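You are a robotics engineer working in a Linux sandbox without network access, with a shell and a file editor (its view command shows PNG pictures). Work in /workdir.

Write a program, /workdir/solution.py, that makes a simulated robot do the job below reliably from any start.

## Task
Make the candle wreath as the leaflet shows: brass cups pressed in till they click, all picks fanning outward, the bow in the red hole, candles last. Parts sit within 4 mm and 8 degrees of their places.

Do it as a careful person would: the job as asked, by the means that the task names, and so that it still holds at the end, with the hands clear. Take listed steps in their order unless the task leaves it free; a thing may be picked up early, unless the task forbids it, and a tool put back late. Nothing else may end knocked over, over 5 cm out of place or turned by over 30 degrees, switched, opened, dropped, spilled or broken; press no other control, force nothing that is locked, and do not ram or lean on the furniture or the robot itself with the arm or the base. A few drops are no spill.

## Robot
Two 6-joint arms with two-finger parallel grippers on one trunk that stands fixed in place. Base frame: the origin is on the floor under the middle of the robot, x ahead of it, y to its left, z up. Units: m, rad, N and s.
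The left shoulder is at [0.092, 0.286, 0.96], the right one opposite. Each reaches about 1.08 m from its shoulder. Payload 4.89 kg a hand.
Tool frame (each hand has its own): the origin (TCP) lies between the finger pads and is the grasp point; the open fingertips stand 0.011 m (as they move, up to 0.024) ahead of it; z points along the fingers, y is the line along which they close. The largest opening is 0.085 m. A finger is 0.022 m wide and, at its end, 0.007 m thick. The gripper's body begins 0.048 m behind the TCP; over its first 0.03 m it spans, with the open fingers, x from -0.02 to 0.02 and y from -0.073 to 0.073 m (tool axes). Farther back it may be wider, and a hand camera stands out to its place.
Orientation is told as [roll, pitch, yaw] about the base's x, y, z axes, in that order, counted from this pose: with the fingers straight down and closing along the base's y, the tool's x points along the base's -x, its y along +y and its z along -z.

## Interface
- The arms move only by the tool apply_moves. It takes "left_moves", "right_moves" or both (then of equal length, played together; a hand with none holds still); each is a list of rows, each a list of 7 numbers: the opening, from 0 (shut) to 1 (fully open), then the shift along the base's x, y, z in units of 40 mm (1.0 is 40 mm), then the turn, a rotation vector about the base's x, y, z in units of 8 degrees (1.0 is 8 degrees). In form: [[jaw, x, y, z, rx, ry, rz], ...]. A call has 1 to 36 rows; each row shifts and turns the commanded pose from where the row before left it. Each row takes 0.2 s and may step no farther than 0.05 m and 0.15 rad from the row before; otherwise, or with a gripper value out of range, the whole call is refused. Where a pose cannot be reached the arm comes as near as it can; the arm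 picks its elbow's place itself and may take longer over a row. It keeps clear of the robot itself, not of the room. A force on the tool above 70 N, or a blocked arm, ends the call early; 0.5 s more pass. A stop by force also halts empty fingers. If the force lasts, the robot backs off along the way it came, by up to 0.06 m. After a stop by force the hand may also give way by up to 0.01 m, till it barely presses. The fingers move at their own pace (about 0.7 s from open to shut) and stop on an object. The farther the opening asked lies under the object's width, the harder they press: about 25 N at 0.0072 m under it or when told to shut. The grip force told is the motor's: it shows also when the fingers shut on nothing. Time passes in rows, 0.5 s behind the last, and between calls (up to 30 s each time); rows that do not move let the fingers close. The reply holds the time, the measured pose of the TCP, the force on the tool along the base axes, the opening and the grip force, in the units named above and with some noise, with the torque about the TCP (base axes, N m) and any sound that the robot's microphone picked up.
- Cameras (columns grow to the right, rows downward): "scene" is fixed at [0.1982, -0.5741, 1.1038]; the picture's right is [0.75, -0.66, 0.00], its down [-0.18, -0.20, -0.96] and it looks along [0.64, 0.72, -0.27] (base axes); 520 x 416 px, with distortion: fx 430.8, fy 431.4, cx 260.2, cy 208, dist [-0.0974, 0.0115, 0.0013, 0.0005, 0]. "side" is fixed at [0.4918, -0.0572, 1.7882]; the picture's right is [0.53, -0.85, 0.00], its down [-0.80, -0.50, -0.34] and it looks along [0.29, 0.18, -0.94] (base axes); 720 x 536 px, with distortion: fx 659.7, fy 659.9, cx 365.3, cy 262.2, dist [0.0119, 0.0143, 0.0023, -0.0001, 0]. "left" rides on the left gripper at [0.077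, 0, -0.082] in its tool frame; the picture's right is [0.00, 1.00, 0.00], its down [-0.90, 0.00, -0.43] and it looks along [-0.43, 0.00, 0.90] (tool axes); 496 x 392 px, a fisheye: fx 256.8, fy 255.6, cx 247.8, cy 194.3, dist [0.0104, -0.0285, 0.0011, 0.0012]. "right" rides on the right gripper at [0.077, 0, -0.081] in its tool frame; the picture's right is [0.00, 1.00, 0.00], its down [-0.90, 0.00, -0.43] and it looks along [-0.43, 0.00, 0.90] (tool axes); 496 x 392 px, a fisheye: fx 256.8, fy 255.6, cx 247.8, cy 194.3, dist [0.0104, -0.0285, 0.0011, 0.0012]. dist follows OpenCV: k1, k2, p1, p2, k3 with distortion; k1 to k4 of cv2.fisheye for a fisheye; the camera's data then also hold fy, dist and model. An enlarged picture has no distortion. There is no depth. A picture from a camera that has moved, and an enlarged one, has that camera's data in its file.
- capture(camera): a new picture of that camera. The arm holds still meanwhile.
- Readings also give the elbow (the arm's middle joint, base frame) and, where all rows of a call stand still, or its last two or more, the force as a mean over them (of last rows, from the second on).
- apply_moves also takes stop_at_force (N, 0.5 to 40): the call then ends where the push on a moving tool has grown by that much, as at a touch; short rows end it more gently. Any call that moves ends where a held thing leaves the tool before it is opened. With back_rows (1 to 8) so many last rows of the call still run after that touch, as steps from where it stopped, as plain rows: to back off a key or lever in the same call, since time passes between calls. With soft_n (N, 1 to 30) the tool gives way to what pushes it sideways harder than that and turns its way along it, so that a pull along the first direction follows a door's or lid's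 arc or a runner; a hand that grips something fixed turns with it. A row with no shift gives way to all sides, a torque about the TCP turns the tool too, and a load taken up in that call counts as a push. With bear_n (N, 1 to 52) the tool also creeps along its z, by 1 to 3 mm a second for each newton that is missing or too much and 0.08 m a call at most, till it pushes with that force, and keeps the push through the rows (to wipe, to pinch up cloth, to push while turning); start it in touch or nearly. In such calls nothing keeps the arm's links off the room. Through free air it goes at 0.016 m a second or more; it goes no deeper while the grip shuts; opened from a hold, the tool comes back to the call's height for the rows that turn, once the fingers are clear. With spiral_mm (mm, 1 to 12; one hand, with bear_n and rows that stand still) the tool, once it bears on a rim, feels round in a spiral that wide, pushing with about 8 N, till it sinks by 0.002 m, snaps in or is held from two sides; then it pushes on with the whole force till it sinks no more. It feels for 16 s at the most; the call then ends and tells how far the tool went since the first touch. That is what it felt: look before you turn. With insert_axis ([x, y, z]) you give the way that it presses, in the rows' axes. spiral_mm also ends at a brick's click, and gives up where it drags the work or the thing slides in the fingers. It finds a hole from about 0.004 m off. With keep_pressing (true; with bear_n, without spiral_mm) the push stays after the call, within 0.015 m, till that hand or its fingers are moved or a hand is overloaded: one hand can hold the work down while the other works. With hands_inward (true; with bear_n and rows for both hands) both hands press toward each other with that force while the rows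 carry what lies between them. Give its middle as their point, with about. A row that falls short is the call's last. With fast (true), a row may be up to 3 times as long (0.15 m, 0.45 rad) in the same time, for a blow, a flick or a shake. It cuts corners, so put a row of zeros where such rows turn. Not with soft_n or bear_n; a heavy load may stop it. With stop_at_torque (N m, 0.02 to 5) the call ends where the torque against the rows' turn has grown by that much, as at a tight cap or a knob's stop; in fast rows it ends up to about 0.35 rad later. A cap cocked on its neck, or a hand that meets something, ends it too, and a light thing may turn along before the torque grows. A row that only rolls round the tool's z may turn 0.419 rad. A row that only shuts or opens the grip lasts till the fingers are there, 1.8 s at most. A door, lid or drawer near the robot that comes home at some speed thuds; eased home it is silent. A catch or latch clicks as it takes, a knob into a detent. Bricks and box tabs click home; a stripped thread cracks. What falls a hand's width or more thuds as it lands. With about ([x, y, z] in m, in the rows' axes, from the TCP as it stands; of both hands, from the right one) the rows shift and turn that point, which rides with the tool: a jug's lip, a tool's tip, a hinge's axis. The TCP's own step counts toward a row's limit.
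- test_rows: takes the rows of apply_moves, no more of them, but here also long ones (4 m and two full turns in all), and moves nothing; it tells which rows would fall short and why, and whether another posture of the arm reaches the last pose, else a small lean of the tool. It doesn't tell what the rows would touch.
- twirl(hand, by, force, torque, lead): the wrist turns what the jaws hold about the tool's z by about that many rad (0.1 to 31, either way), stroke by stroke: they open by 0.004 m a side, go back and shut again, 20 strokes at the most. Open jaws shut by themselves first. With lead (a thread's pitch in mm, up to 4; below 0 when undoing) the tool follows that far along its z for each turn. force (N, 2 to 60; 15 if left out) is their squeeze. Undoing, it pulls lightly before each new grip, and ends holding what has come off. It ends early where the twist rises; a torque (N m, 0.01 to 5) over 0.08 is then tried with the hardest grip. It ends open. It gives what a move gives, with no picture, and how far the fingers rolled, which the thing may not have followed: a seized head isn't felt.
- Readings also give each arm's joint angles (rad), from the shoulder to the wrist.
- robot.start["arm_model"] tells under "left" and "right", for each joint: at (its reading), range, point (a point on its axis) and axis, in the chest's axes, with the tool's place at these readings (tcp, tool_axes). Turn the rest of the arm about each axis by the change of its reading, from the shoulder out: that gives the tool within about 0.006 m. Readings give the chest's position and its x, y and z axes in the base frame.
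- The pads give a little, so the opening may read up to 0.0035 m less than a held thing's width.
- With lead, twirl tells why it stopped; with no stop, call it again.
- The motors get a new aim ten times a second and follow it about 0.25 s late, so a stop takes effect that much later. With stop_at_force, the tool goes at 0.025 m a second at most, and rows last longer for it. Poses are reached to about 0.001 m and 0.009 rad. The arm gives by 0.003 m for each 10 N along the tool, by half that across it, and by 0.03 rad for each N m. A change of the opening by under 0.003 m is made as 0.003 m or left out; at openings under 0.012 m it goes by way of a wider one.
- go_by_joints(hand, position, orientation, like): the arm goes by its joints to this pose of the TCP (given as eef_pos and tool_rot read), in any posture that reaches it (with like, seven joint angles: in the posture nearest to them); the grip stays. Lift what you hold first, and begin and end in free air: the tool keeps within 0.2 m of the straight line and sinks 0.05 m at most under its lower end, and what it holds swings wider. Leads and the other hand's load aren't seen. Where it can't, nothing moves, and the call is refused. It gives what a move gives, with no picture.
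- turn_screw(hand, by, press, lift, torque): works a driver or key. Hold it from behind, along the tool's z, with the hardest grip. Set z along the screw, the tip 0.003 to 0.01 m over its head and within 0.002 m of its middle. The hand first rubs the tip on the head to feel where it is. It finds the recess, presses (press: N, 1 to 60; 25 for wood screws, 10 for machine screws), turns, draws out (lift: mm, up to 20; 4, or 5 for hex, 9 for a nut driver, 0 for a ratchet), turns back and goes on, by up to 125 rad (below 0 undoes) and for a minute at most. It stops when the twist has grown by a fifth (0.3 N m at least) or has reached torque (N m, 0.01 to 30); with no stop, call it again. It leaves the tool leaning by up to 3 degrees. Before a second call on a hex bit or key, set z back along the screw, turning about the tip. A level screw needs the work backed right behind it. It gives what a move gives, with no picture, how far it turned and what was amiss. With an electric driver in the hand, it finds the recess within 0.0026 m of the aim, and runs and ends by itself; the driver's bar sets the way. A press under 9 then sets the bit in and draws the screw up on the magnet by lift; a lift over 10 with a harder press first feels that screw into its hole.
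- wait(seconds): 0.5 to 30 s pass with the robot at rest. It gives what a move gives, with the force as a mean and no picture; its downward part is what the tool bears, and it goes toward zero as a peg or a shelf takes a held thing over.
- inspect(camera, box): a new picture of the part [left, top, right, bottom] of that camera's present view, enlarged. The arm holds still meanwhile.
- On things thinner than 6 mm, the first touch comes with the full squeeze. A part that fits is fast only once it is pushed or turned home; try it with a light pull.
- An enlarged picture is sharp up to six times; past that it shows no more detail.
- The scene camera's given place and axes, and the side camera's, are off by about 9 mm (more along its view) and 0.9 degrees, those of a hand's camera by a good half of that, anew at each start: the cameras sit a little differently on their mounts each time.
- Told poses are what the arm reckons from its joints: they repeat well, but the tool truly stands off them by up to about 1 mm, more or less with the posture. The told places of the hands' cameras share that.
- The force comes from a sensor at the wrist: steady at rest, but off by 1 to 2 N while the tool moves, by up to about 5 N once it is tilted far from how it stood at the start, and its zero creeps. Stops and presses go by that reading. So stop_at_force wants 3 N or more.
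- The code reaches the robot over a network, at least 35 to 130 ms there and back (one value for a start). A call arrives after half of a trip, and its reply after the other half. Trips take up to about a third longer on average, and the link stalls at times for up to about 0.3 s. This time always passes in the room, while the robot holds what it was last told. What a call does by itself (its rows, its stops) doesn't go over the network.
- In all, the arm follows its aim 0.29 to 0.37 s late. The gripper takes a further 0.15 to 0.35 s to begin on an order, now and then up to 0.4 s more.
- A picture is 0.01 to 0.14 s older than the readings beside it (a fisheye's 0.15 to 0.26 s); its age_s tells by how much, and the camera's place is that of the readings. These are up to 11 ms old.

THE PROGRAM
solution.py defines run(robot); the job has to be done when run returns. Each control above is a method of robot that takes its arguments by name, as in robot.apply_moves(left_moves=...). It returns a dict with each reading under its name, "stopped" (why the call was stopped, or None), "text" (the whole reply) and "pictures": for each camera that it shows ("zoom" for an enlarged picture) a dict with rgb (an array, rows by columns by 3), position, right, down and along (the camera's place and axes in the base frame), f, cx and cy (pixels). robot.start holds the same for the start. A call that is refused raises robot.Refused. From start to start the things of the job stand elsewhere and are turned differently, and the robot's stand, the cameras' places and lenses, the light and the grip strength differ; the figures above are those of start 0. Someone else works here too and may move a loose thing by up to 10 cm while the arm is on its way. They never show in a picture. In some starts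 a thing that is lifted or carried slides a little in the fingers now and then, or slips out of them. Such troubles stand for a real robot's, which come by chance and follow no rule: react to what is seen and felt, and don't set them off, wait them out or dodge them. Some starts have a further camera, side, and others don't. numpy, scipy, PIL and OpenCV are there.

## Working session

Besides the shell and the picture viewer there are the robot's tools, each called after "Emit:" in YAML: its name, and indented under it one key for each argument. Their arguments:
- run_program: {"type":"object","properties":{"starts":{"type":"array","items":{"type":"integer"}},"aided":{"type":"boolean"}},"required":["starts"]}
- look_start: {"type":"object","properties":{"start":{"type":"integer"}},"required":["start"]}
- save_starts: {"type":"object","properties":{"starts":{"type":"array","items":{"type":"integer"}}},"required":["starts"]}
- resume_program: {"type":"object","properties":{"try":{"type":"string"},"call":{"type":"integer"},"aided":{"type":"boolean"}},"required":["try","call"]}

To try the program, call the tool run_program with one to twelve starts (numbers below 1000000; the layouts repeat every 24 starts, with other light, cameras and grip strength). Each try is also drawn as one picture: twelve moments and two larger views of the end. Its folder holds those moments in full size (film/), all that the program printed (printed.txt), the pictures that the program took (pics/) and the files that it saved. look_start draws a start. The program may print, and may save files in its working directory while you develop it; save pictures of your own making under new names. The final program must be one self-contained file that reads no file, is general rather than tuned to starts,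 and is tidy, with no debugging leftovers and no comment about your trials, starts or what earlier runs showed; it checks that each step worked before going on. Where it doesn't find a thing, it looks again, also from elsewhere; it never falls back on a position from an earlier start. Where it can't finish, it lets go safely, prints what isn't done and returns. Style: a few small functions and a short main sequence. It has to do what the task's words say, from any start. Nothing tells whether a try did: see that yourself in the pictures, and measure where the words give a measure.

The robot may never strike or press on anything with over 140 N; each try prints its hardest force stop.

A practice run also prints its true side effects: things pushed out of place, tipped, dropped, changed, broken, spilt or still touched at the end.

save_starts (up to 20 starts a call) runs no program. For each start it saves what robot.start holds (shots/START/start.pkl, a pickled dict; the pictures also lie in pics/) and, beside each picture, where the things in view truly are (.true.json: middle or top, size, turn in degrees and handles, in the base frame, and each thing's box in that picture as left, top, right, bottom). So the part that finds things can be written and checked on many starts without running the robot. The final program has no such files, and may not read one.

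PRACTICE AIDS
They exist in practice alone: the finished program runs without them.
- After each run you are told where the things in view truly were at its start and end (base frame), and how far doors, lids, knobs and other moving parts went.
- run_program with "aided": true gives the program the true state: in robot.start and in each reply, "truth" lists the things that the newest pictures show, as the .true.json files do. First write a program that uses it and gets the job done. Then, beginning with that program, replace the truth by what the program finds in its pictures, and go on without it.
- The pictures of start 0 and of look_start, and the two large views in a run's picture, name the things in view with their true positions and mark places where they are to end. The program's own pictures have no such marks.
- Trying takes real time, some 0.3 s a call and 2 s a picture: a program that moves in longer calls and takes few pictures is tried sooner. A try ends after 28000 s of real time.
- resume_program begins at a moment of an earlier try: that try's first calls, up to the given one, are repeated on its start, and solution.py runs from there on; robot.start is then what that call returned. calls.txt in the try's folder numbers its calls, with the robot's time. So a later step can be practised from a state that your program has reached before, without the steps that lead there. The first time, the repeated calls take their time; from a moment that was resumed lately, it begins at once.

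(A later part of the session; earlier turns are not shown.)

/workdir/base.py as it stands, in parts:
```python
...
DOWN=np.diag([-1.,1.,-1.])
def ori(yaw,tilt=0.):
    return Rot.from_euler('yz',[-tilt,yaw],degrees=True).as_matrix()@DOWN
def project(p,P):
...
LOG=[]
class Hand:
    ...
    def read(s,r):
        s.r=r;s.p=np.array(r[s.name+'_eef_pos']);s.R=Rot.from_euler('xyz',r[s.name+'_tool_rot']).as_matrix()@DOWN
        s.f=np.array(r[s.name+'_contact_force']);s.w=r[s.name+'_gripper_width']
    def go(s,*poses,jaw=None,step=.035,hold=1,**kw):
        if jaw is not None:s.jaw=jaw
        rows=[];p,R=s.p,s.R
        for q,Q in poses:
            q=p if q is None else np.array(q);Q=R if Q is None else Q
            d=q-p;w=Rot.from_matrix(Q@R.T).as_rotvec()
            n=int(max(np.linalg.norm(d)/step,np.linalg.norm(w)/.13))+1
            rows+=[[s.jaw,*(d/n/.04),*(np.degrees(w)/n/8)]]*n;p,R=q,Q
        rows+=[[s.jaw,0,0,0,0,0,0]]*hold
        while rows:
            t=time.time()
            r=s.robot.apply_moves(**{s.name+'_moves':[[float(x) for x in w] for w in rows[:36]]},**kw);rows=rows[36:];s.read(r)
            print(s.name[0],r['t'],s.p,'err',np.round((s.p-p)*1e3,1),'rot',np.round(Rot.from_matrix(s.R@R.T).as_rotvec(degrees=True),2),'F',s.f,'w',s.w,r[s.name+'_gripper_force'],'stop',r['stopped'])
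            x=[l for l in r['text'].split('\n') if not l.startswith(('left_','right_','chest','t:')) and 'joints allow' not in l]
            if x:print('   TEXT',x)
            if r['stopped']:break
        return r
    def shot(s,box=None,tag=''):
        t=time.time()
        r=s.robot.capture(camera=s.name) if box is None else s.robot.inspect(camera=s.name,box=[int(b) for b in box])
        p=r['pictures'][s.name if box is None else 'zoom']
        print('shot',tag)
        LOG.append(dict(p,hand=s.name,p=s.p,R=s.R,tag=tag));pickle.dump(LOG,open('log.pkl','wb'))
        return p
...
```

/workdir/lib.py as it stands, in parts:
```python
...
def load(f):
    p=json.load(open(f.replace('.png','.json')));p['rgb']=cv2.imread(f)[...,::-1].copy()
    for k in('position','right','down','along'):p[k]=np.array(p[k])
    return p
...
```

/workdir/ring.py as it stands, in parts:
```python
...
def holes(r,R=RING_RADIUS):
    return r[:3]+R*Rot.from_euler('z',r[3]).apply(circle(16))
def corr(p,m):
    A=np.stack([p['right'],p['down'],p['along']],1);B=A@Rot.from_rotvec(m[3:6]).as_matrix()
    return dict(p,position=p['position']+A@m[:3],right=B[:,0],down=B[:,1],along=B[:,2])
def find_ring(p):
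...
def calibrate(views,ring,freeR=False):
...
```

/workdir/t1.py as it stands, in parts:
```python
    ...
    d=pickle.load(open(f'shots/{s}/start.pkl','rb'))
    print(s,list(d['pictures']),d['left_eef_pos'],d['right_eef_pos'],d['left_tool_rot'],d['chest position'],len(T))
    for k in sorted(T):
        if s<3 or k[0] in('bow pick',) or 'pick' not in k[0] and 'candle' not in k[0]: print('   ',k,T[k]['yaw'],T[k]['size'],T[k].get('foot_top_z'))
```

View /workdir/v/a.png

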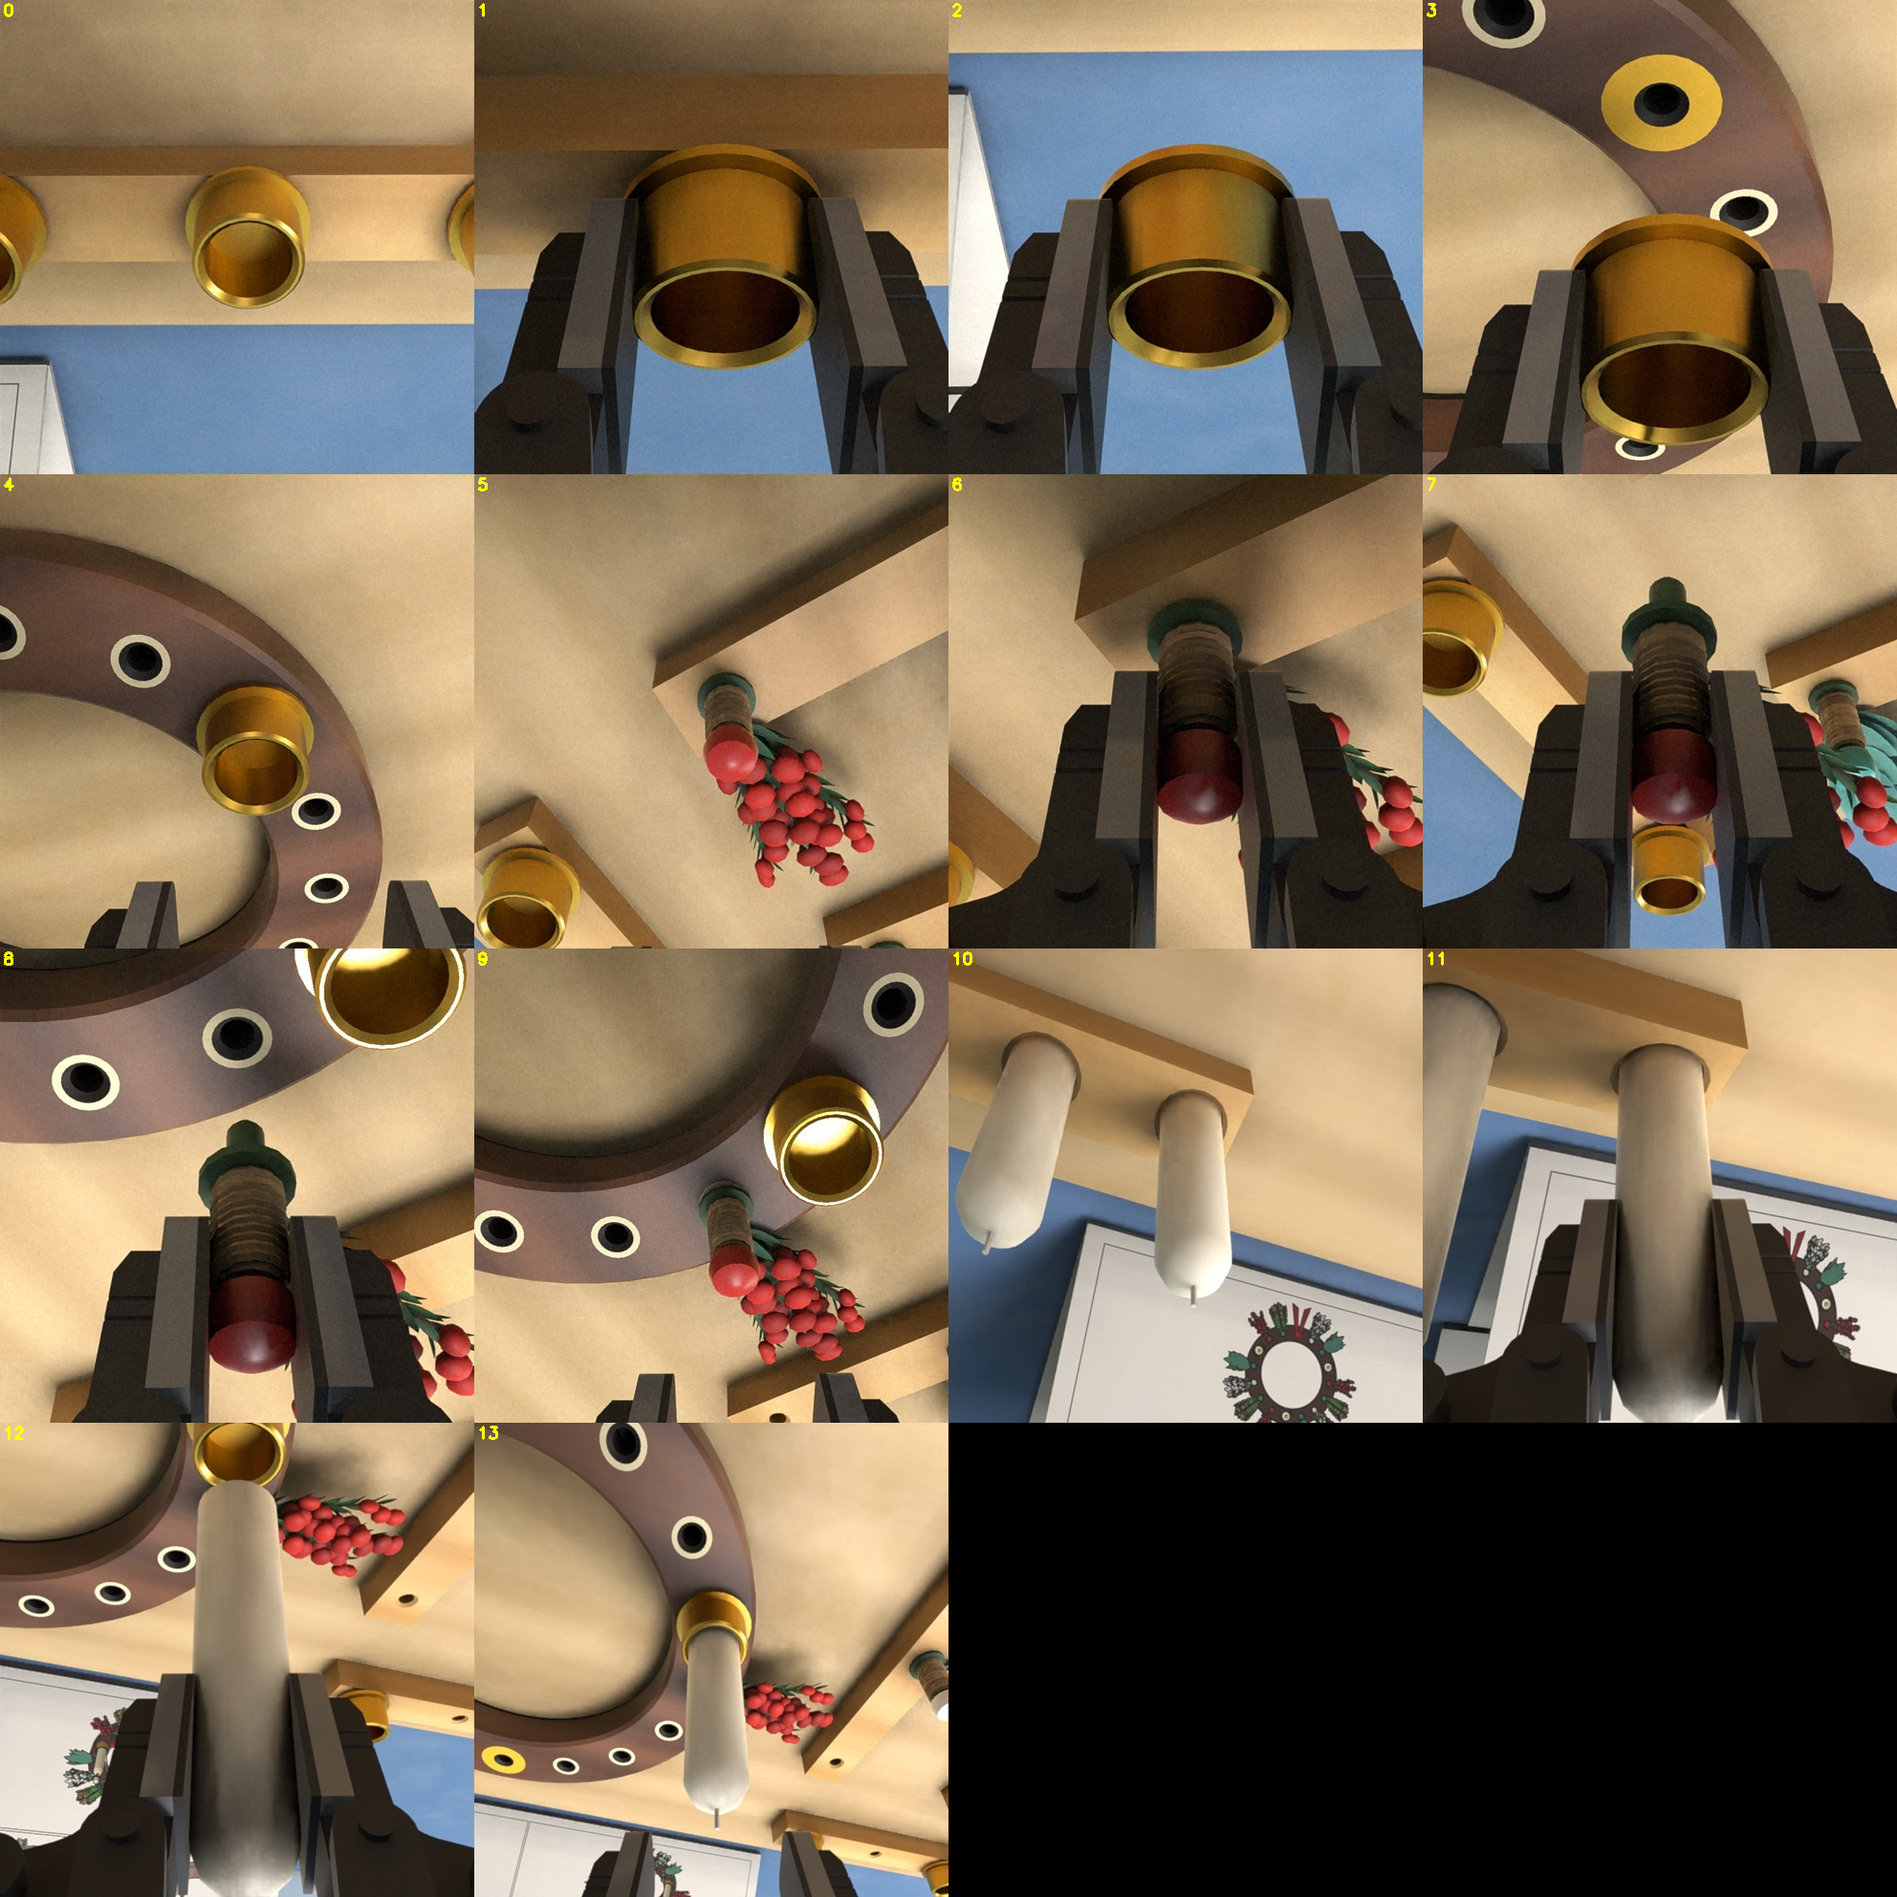

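```bash
cd /workdir; cat > proto.py <<'E'
import itertools
UP=np.array([0,0,1.])
def spin(deg): return Rot.from_euler('z',deg,degrees=True).as_matrix()
def wrap(a): return (a+180)%360-180
class Arm:
    def __init__(s,robot,name):
        s.robot,s.name=robot,name;s.side=1 if name=='left' else -1;s.jaw=1.
        s.base=np.array(robot.start['arm_model'][name]['point'][0])+robot.start['chest position']
        s.read(robot.start);s.cmd=s.p;s.C=s.R;s.yaw=0;s.tilt=0;s.m=np.zeros(6);s.parked=False
    def read(s,r):
        s.r=r;s.p=np.array(r[s.name+'_eef_pos']);s.R=Rot.from_euler('xyz',r[s.name+'_tool_rot']).as_matrix()@DOWN
        s.f=np.array(r[s.name+'_contact_force']);s.w=r[s.name+'_gripper_width']
    def stretch(s,p,R):
        z=R[:,2];W=p-.242*z-s.base;d=np.arctan2(W[1],W[0])+s.side*np.arcsin(.134/np.hypot(W[0],W[1]))
        a=np.cross(z,[-np.sin(d),np.cos(d),0]);W=W-.1*a/np.linalg.norm(a)
        return np.hypot(W[0]*np.cos(d)+W[1]*np.sin(d),W[2]),np.degrees(d)
    def go(s,*poses,width=None,step=.035,hold=1,**kw):
        if width is not None:s.jaw=width/.085
        rows=[]
        for q,*o in poses:
            yaw,tilt=o if o else(s.yaw,s.tilt);q=np.array(q,float)
            n=int(max(np.linalg.norm(q-s.cmd)/step,np.hypot(yaw-s.yaw,tilt-s.tilt)/7))+1
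            for t in np.arange(1,n+1)/n:
                C=ori(s.yaw+t*(yaw-s.yaw),s.tilt+t*(tilt-s.tilt))
                rows.append([s.jaw,*((q-s.cmd)/n/.04),*(Rot.from_matrix(C@s.C.T).as_rotvec(degrees=True)/8)]);s.C=C
            s.cmd,s.yaw,s.tilt=q,yaw,tilt
        rows+=[[s.jaw,0,0,0,0,0,0]]*hold;s.parked=False
        while rows:
            r=s.robot.apply_moves(**{s.name+'_moves':[[float(x) for x in w] for w in rows[:36]]},**kw);rows=rows[36:];s.read(r)
            x=[l for l in r['text'].split('\n') if not l.startswith(('left_','right_','chest','t:')) and 'joints allow' not in l]
            print(' ',s.name[0],r['t'],s.p,'err',np.round((s.p-s.cmd)*1e3,1),'rot',np.round(Rot.from_matrix(s.R@s.C.T).as_rotvec(degrees=True),1),'F',s.f,'w',s.w,kw or '',r['stopped'] or '',x or '')
            if r['stopped']:break
        if r['stopped'] or kw.get('bear_n') or kw.get('soft_n'):s.cmd=s.p
        return r
    def shot(s,box=None,tag='',**info):
        r=s.robot.capture(camera=s.name) if box is None else s.robot.inspect(camera=s.name,box=[int(b) for b in box])
        p=r['pictures'][s.name if box is None else 'zoom'];s.truth=r.get('truth')
        LOG.append(dict(p,hand=s.name,p=s.p,R=s.R,tag=tag,m=s.m,truth=s.truth,**info))
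        return corr(p,s.m)
    def zoom(s,P,half,tag='',**info):
        c=dict(s.robot.start['pictures'][s.name]);st=Arm(s.robot,s.name)
        u=project(c,st.p+st.R@s.R.T@(np.array(P)-s.p))
        return s.shot([max(0,u[0]-half),max(0,u[1]-half),min(495,u[0]+half),min(391,u[1]+half)],tag,**info)
    def view(s,P,yaw,tilt,dist):
        Q=ori(yaw,tilt);s.go((np.array(P)-Q@(np.array([-.33,0,.94])*dist+[.077,0,-.082]),yaw,tilt))
    def park(s):
        if not s.parked:s.go(([.5,.48*s.side,1.03],0,0))
        s.parked=True
def stand(kind):
    if kind=='cup':return [(0,0,.0165,.003),(0,0,.014,.022)]
    if kind=='candle':return [(0,0,.0105,.098)]
    if kind=='bow':return [(0,0,.0085,.04),(.016,0,.006,.04),*[(x,s*y,r,h) for s in(1,-1) for x,y,r,h in((.022,.014,.006,.048),(.032,.026,.008,.054),(.04,.012,.01,.015),(.06,.02,.01,.008))]]
    return [(0,0,.007,.037),(.016,0,.007,.013),(.028,0,.013,.018),(.042,0,.018,.021),(.055,.008,.015,.021),(.055,-.008,.015,.021)]
def pillars(parts):
    return np.array([[*(q['at']+spin(q['yaw'])@[x,y,h]),r] for q in parts for x,y,r,h in stand(q['kind'])])
def hull(width):
    P=[(x,s*(width/2+y),z) for s in(1,-1) for x in(-.011,0,.011) for y,z in((0,.024),(.007,.024),(.013,.015),(.015,0),(.017,-.012),(.031,-.025),(.02,-.025))]
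    P+=[(x,y,-.048) for x in(-.02,.02) for y in(-.07,-.035,0,.035,.07)]
    P+=[(.077+a*.9+c*.43,b,-.082+a*.43-c*.9) for a in(-.024,0,.024) for b in(-.024,0,.024) for c in(-.003,.028)]
    return np.array(P)
def clearance(P,O):
    d=np.hypot(P[:,None,0]-O[:,0],P[:,None,1]-O[:,1])-O[:,3];h=P[:,None,2]-O[:,2]
    return np.where((d>0)&(h>0),np.hypot(d,h),np.maximum(d,h)).min()
SPEC={'cup':dict(dia=.028,low=.005,open=.042,peg=.014),'candle':dict(dia=.021,low=.05,open=.035,peg=.017),'bow':dict(dia=.017,low=.019,open=.028,peg=.014),'pick':dict(dia=.014,low=.018,open=.026,peg=.014)}
def spec(q):return SPEC.get(q['kind'],SPEC['pick'])
def hold_at(q,yaw,tilt):
    t=np.radians(tilt);return UP*(spec(q)['low']+.012*np.cos(t)+.011*abs(np.sin(t)))-.012*ori(yaw,tilt)[:,2]
def pose_cost(arm,q,yaw,tilt,O):
    R=ori(yaw,tilt);p=q['at']+hold_at(q,yaw,tilt);L,d=arm.stretch(p+UP*.08,R)
    if L>.805 or abs(yaw-d)>160:return np.inf
    c=clearance(p+hull(spec(q)['open'])@R.T,O)
    return max(0,L-.76)*60+(max(0,.008-c)/.004)**2+(abs(yaw-d)/160)**2+(100 if c<0 else 0)
def plan(arms,q,goal,parts):
    others=[o for o in parts if o is not q];O=pillars(others);best=(np.inf,)
    own=lambda q:np.vstack([O,pillars([q])[1:]]) if q['kind'] not in('cup','candle') else O
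    A,B=own(q),own(goal)
    for arm in arms:
        if arm.stretch(q['at'],ori(0,35))[0]>.9:continue
        for tilt in(0,10,15,20,25,30,35):
            ys=np.arange(-180,181,10);a=np.array([pose_cost(arm,q,y,tilt,A) for y in ys])+((tilt-10)/20)**2
            if q['kind'] in('cup','candle'):
                b=np.array([pose_cost(arm,goal,y,tilt,B) for y in ys]);c=a[:,None]+b+(abs(ys[:,None]-ys)/90)**2
                i,j=np.unravel_index(c.argmin(),c.shape);best=min(best,(c[i,j],arm,ys[i],ys[j],tilt),key=lambda t:t[0])
            else:
                for y,c in zip(ys,a):
                    if c>=best[0]:continue
                    y2=wrap(y+goal['yaw']-q['yaw'])
                    c+=pose_cost(arm,goal,y2,tilt,B)+(wrap(y-q['yaw'])/80)**2+((y2-y)/150)**2
                    best=min(best,(c,arm,y,y2,tilt),key=lambda t:t[0])
    return best
STEPS=[('cup',(8,3,13)),('willow',(4,9,14)),('bud',(5,10,15)),('fern',(6,11,1)),('berry',(7,12,2)),('bow',(0,)),('candle',(8,3,13))]
def layout(ring):
    Z=spin(np.degrees(ring[3])-180);L=[]
    def add(k,x,y,yaw=0,z=-.006):L.append(dict(kind=k,at=ring[:3]+Z@[x,y,z],yaw=yaw+np.degrees(ring[3])-180,placed=False))
    for k,x,y in(('berry',.035,.1985),('bud',-.048,.198),('fern',-.13,.1985),('willow',.035,.3185),('berry',-.047,.3185),('willow',-.129,.318)):add(k,x,y,90)
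    for k,x,y in(('berry',.033,-.1985),('fern',-.048,-.1985),('bud',-.13,-.198),('willow',.033,-.318),('fern',-.048,-.318),('bud',-.13,-.3185)):add(k,x,y,-90)
    for y in(.2258,.2958,.3658):add('cup',.125,y)
    for y in(-.174,-.225,-.276):add('candle',.125,y,0,-.023)
    add('bow',.125,-.332,-90)
    return L
def goal_of(kind,k,ring):
    return dict(kind=kind,at=holes(ring)[k]+UP*(.005 if kind=='candle' else 0),yaw=np.degrees(ring[3])+22.5*k,placed=True)
def assign(arms,kind,ks,ring,parts):
    Q=[q for q in parts if q['kind']==kind and not q['placed']]
    P={(i,k):plan(arms,q,goal_of(kind,k,ring),parts) for i,q in enumerate(Q) for k in ks}
    best=min(itertools.permutations(range(len(Q)),len(ks)),key=lambda o:sum(P[i,k][0] for i,k in zip(o,ks)))
    return Q[best[0]],P[best[0],ks[0]]
def cal(h):
    h.go(([.66,.05*h.side,1.08],0,0),width=.085)
    ring=find_ring(h.shot(tag='find'));V=[];h.ring=ring;d0=h.stretch(ring[:3],ori(0))[1]
    for yaw,tilt,d in((0,25,.25),(-80,12,.27),(80,12,.27),(130*h.side,0,.26)):
        h.view(ring[:3],d0+yaw,tilt,d);V.append(h.zoom(ring[:3],30/d,'ring'))
    h.ring,h.m=calibrate(V,ring)
    for x,y,yaw,tilt in((.0,.2,0,0),(.0,.34,0,0),(.1,.3,0,10),(-.06,.27,0,-15)):
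        h.view(h.ring[:3]+[x,y*h.side,0],yaw,tilt,.3);h.shot(tag='survey',ring=h.ring)
    h.park()
def report(h,q):
    for t in sorted(h.truth or [],key=lambda t:np.linalg.norm(np.array(t['centre'])[:2]-q['at'][:2]-(spin(q['yaw'])[:2,0]*.033 if 'pick' in t['name'] else 0)))[:1]:print('   truth',t['name'],t['centre'],t['yaw'],t['tilt'],t['foot_top_z'],'want',round(wrap(q['yaw']),1))
def transfer(h,q,k,y1,y2,tilt):
    S=spec(q);g=goal_of(q['kind'],k,h.ring);top=h.ring[2]+.15
    src=layout(h.ring)[q['i']];a=src['at']+hold_at(q,y1,tilt);b=g['at']+hold_at(q,y2,tilt)
    h.go(([*a[:2],max(top-.02,a[2]+.07)],y1,tilt),width=S['open'])
    h.zoom(src['at']+UP*(.06 if q['kind']=='candle' else .02),85,'src',part=src)
    h.go((a+UP*.03,),(a,),step=.02)
    h.go(width=0);h.shot([160,130,340,310],'grip',part=src)
    lift=.105 if q['kind'] in('bow','candle') else .075
    r=h.go((a+UP*.02,),(a+UP*(lift+.006),),step=.02)
    if not r['stopped']:r=h.go((b+UP*lift,y2,tilt),(b+UP*.05,))
    h.shot([160,130,340,310],'hover',part=g)
    if r['stopped'] or h.w<.008:
        print('LOST');h.go((h.cmd+UP*.08,),width=.085);h.shot(tag='lost');h.go(hold=10);h.shot(tag='lost');print(h.truth);return
    h.go((b+UP*(S['peg']+.006),),hold=0)
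    r=h.go((b-UP*.006,),stop_at_force=8,step=.004,hold=0)
    if h.p[2]-b[2]>.004 or q['kind']=='cup':
        if h.p[2]-b[2]>S['peg']-.003:h.go(hold=2,bear_n=12,spiral_mm=4,insert_axis=[0,0,-1])
        if q['kind']=='cup':h.go((h.cmd-UP*.02,),stop_at_force=22,step=.004,hold=0)
    print('   depth',round((h.p[2]-b[2])*1e3,1))
    h.go(hold=2);h.shot([160,130,340,310],'seat',part=g)
    h.go(width=S['open'])
    h.go((h.cmd+UP*.04,),([*b[:2],max(top-.02,b[2]+.07)],),step=.02)
    h.zoom(g['at']+UP*(.06 if q['kind']=='candle' else .02),85,'done',part=g);report(h,g)
def run(robot):
  try:
    arms=[Arm(robot,'left'),Arm(robot,'right')]
    arms[1].park()
    for h in arms:cal(h)
    ring=arms[0].ring;parts=layout(ring)
    for i,q in enumerate(parts):q['i']=i
    for kind,ks in STEPS:
        for n,k in enumerate(ks):
            q,(c,h,y1,y2,tilt)=assign(arms,kind,ks[n:],ring,parts)
            print(kind,k,h.name,round(c,1),y1,round(y2),tilt)
            for o in arms:
                if o is not h:o.park()
            transfer(h,q,k,y1,y2,tilt);q.update(goal_of(kind,k,ring))
    for h in arms:h.park()
    arms[0].view(ring[:3],0,0,.33);arms[0].zoom(ring[:3],140,'final');arms[0].park()
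  finally:pickle.dump(LOG,open('log.pkl','wb'))
E
cat base.py ring.py proto.py > solution.py
cat > t8.py <<'E'
from solution import *
class Rb:start=pickle.load(open('shots/0/start.pkl','rb'))
arms=[Arm(Rb,'left'),Arm(Rb,'right')]
for y0 in(.125,.025,-.025):
    ring=np.array([.8,y0,.764,np.pi]);parts=layout(ring);print(y0)
    for kind,ks in STEPS:
        for n,k in enumerate(ks):
            t=time.time();q,(c,h,y1,y2,tilt)=assign(arms,kind,ks[n:],ring,parts);g=goal_of(kind,k,ring)
            O=pillars([o for o in parts if o is not q])
            cl=[round(1e3*clearance(s['at']+hold_at(q,y,tilt)+hull(spec(q)['open'])@ori(y,tilt).T,O),1) for s,y in((q,y1),(g,y2))]
            st=[round(h.stretch(s['at']+hold_at(q,y,tilt)+UP*.08,ori(y,tilt))[0],3) for s,y in((q,y1),(g,y2))]
            print('  ',kind,k,h.name,'%.1f'%c,y1,round(y2),'tilt',tilt,'phi',wrap(y1-q['yaw']),*cl,*st,'%.1fs'%(time.time()-t));q.update(g)
E
python3 t8.py
```

```text
0.125
   cup 8 left 0.0 0 0 tilt 10 phi 0.0 21.8 95.8 0.723 0.747 0.7s
   cup 3 left 0.0 -10 -10 tilt 10 phi -10.0 51.1 58.3 0.726 0.663 0.3s
   cup 13 left 0.0 0 0 tilt 10 phi 0.0 50.5 56.1 0.726 0.596 0.1s
   willow 4 right 1.8 -50 -50 tilt 25 phi 40.0 27.1 7.6 0.67 0.759 0.7s
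   willow 9 left 1.8 80 12 tilt 20 phi -10.0 38.9 3.8 0.504 0.698 0.3s
   willow 14 left 2.4 80 125 tilt 20 phi -10.0 38.9 3.8 0.666 0.698 0.1s
   bud 5 left 1.1 -60 -38 tilt 15 phi 30.0 30.5 5.6 0.706 0.707 0.9s
   bud 10 left 1.4 70 25 tilt 20 phi -20.0 33.1 4.6 0.59 0.68 0.4s
   bud 15 left 2.9 -50 -162 tilt 25 phi 40.0 48.5 8.2 0.583 0.709 0.1s
   fern 6 left 1.2 -60 -15 tilt 15 phi 30.0 20.1 5.6 0.695 0.725 0.8s
   fern 11 left 1.4 70 48 tilt 20 phi -20.0 49.0 4.6 0.512 0.671 0.3s
   fern 1 left 1.2 -70 -138 tilt 20 phi 20.0 54.4 33.3 0.752 0.68 0.1s
   berry 7 left 2.4 70 -42 tilt 25 phi -20.0 22.6 4.2 0.666 0.697 0.7s
   berry 12 left 2.0 70 70 tilt 25 phi -20.0 77.8 4.2 0.563 0.669 0.3s
   berry 2 left 2.5 -40 -85 tilt 30 phi 50.0 17.3 5.6 0.697 0.604 0.1s
   bow 0 right 8.6 90 0 tilt 15 phi -180.0 34.0 3.2 0.783 0.701 0.1s
   candle 8 left 1.4 -30 -20 tilt 30 phi -30.0 9.4 19.8 0.766 0.672 1.0s
   candle 3 right 0.1 20 20 tilt 15 phi 20.0 7.8 19.9 0.747 0.689 0.5s
   candle 13 right 0.6 20 20 tilt 25 phi 20.0 62.8 31.0 0.722 0.76 0.1s
0.025
   cup 8 left 0.2 -20 -20 tilt 15 phi -20.0 18.5 108.0 0.718 0.761 0.8s
   cup 3 left 0.0 -10 -10 tilt 10 phi -10.0 20.1 58.3 0.729 0.717 0.3s
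   cup 13 left 0.0 0 0 tilt 10 phi 0.0 50.5 56.1 0.724 0.632 0.1s
   willow 4 right 1.7 -50 -50 tilt 25 phi 40.0 27.1 7.6 0.636 0.701 0.7s
   willow 9 left 1.9 80 12 tilt 20 phi -10.0 38.9 3.8 0.681 0.738 0.3s
   willow 14 right 2.5 40 85 tilt 30 phi -50.0 25.0 5.6 0.761 0.667 0.1s
   bud 5 left 1.1 -60 -38 tilt 15 phi 30.0 46.9 5.6 0.692 0.754 0.9s
   bud 10 left 1.5 70 25 tilt 20 phi -20.0 33.1 4.6 0.623 0.719 0.4s
   bud 15 left 2.8 -50 -162 tilt 25 phi 40.0 48.4 8.2 0.737 0.742 0.1s
   fern 6 right 1.4 -60 -15 tilt 15 phi 30.0 29.6 5.6 0.59 0.747 0.8s
   fern 11 right 1.3 70 48 tilt 20 phi -20.0 49.0 4.6 0.711 0.762 0.4s
   fern 1 left 1.2 -70 -138 tilt 20 phi 20.0 21.1 33.3 0.74 0.719 0.1s
   berry 7 left 2.4 70 -42 tilt 25 phi -20.0 22.6 4.2 0.698 0.735 0.7s
   berry 12 left 2.1 70 70 tilt 25 phi -20.0 77.8 4.2 0.582 0.714 0.3s
   berry 2 left 2.5 -40 -85 tilt 30 phi 50.0 17.3 5.6 0.755 0.643 0.1s
   bow 0 right 8.0 90 0 tilt 15 phi -180.0 34.0 3.2 0.773 0.636 0.0s
   candle 8 right 0.7 -10 10 tilt 25 phi -10.0 7.0 19.0 0.719 0.757 1.0s
   candle 3 right 0.1 -20 -10 tilt 15 phi -20.0 7.8 26.6 0.746 0.652 0.5s
   candle 13 right 0.0 20 20 tilt 10 phi 20.0 100.9 28.1 0.746 0.755 0.1s
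-0.025
   cup 8 left 0.4 -20 -30 tilt 20 phi -20.0 18.1 117.4 0.708 0.763 0.7s
   cup 3 left 0.0 -10 -10 tilt 10 phi -10.0 20.1 58.3 0.736 0.747 0.3s
   cup 13 left 0.0 -10 -10 tilt 10 phi -10.0 57.6 52.5 0.727 0.651 0.1s
   willow 4 right 1.7 -60 -60 tilt 15 phi 30.0 25.3 4.7 0.657 0.699 0.7s
   willow 9 left 2.0 80 12 tilt 20 phi -10.0 38.9 3.8 0.693 0.762 0.3s
   willow 14 right 2.4 80 125 tilt 25 phi -10.0 28.8 3.5 0.751 0.732 0.1s
   bud 5 right 1.3 -60 -38 tilt 15 phi 30.0 30.5 5.6 0.499 0.708 0.9s
   bud 10 right 1.2 70 25 tilt 20 phi -20.0 33.1 4.6 0.74 0.749 0.4s
   bud 15 left 2.6 -60 -172 tilt 15 phi 30.0 46.9 5.6 0.727 0.737 0.1s
   fern 6 right 1.3 -60 -15 tilt 15 phi 30.0 29.6 5.6 0.578 0.725 0.9s
   fern 11 right 1.2 70 48 tilt 20 phi -20.0 49.0 4.6 0.677 0.736 0.4s
   fern 1 left 1.4 -70 -138 tilt 25 phi 20.0 20.6 31.4 0.754 0.749 0.1s
   berry 7 left 2.4 70 -42 tilt 25 phi -20.0 22.6 4.2 0.718 0.758 0.8s
   berry 12 left 2.1 70 70 tilt 25 phi -20.0 77.8 4.2 0.597 0.74 0.3s
   berry 2 right 2.8 -40 -85 tilt 30 phi 50.0 17.3 5.6 0.632 0.711 0.1s
   bow 0 right 8.0 90 0 tilt 15 phi -180.0 34.0 3.2 0.772 0.607 0.0s
   candle 8 right 0.3 -20 0 tilt 20 phi -20.0 8.0 18.7 0.729 0.758 0.9s
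   candle 3 right 0.1 -30 -20 tilt 10 phi -30.0 9.2 28.1 0.757 0.653 0.4s
   candle 13 right 0.0 10 10 tilt 10 phi 10.0 98.2 25.7 0.737 0.728 0.1s
```

```bash
cd /workdir; python3 - <<'E'
s=open('proto.py').read()
s=s.replace("+(100 if c<0 else 0)","+(100 if c<0 else 0)+max(0,-arm.side*p[1])*12")
open('proto.py','w').write(s)
E
cat base.py ring.py proto.py > solution.py
```

```text
(no output)
```

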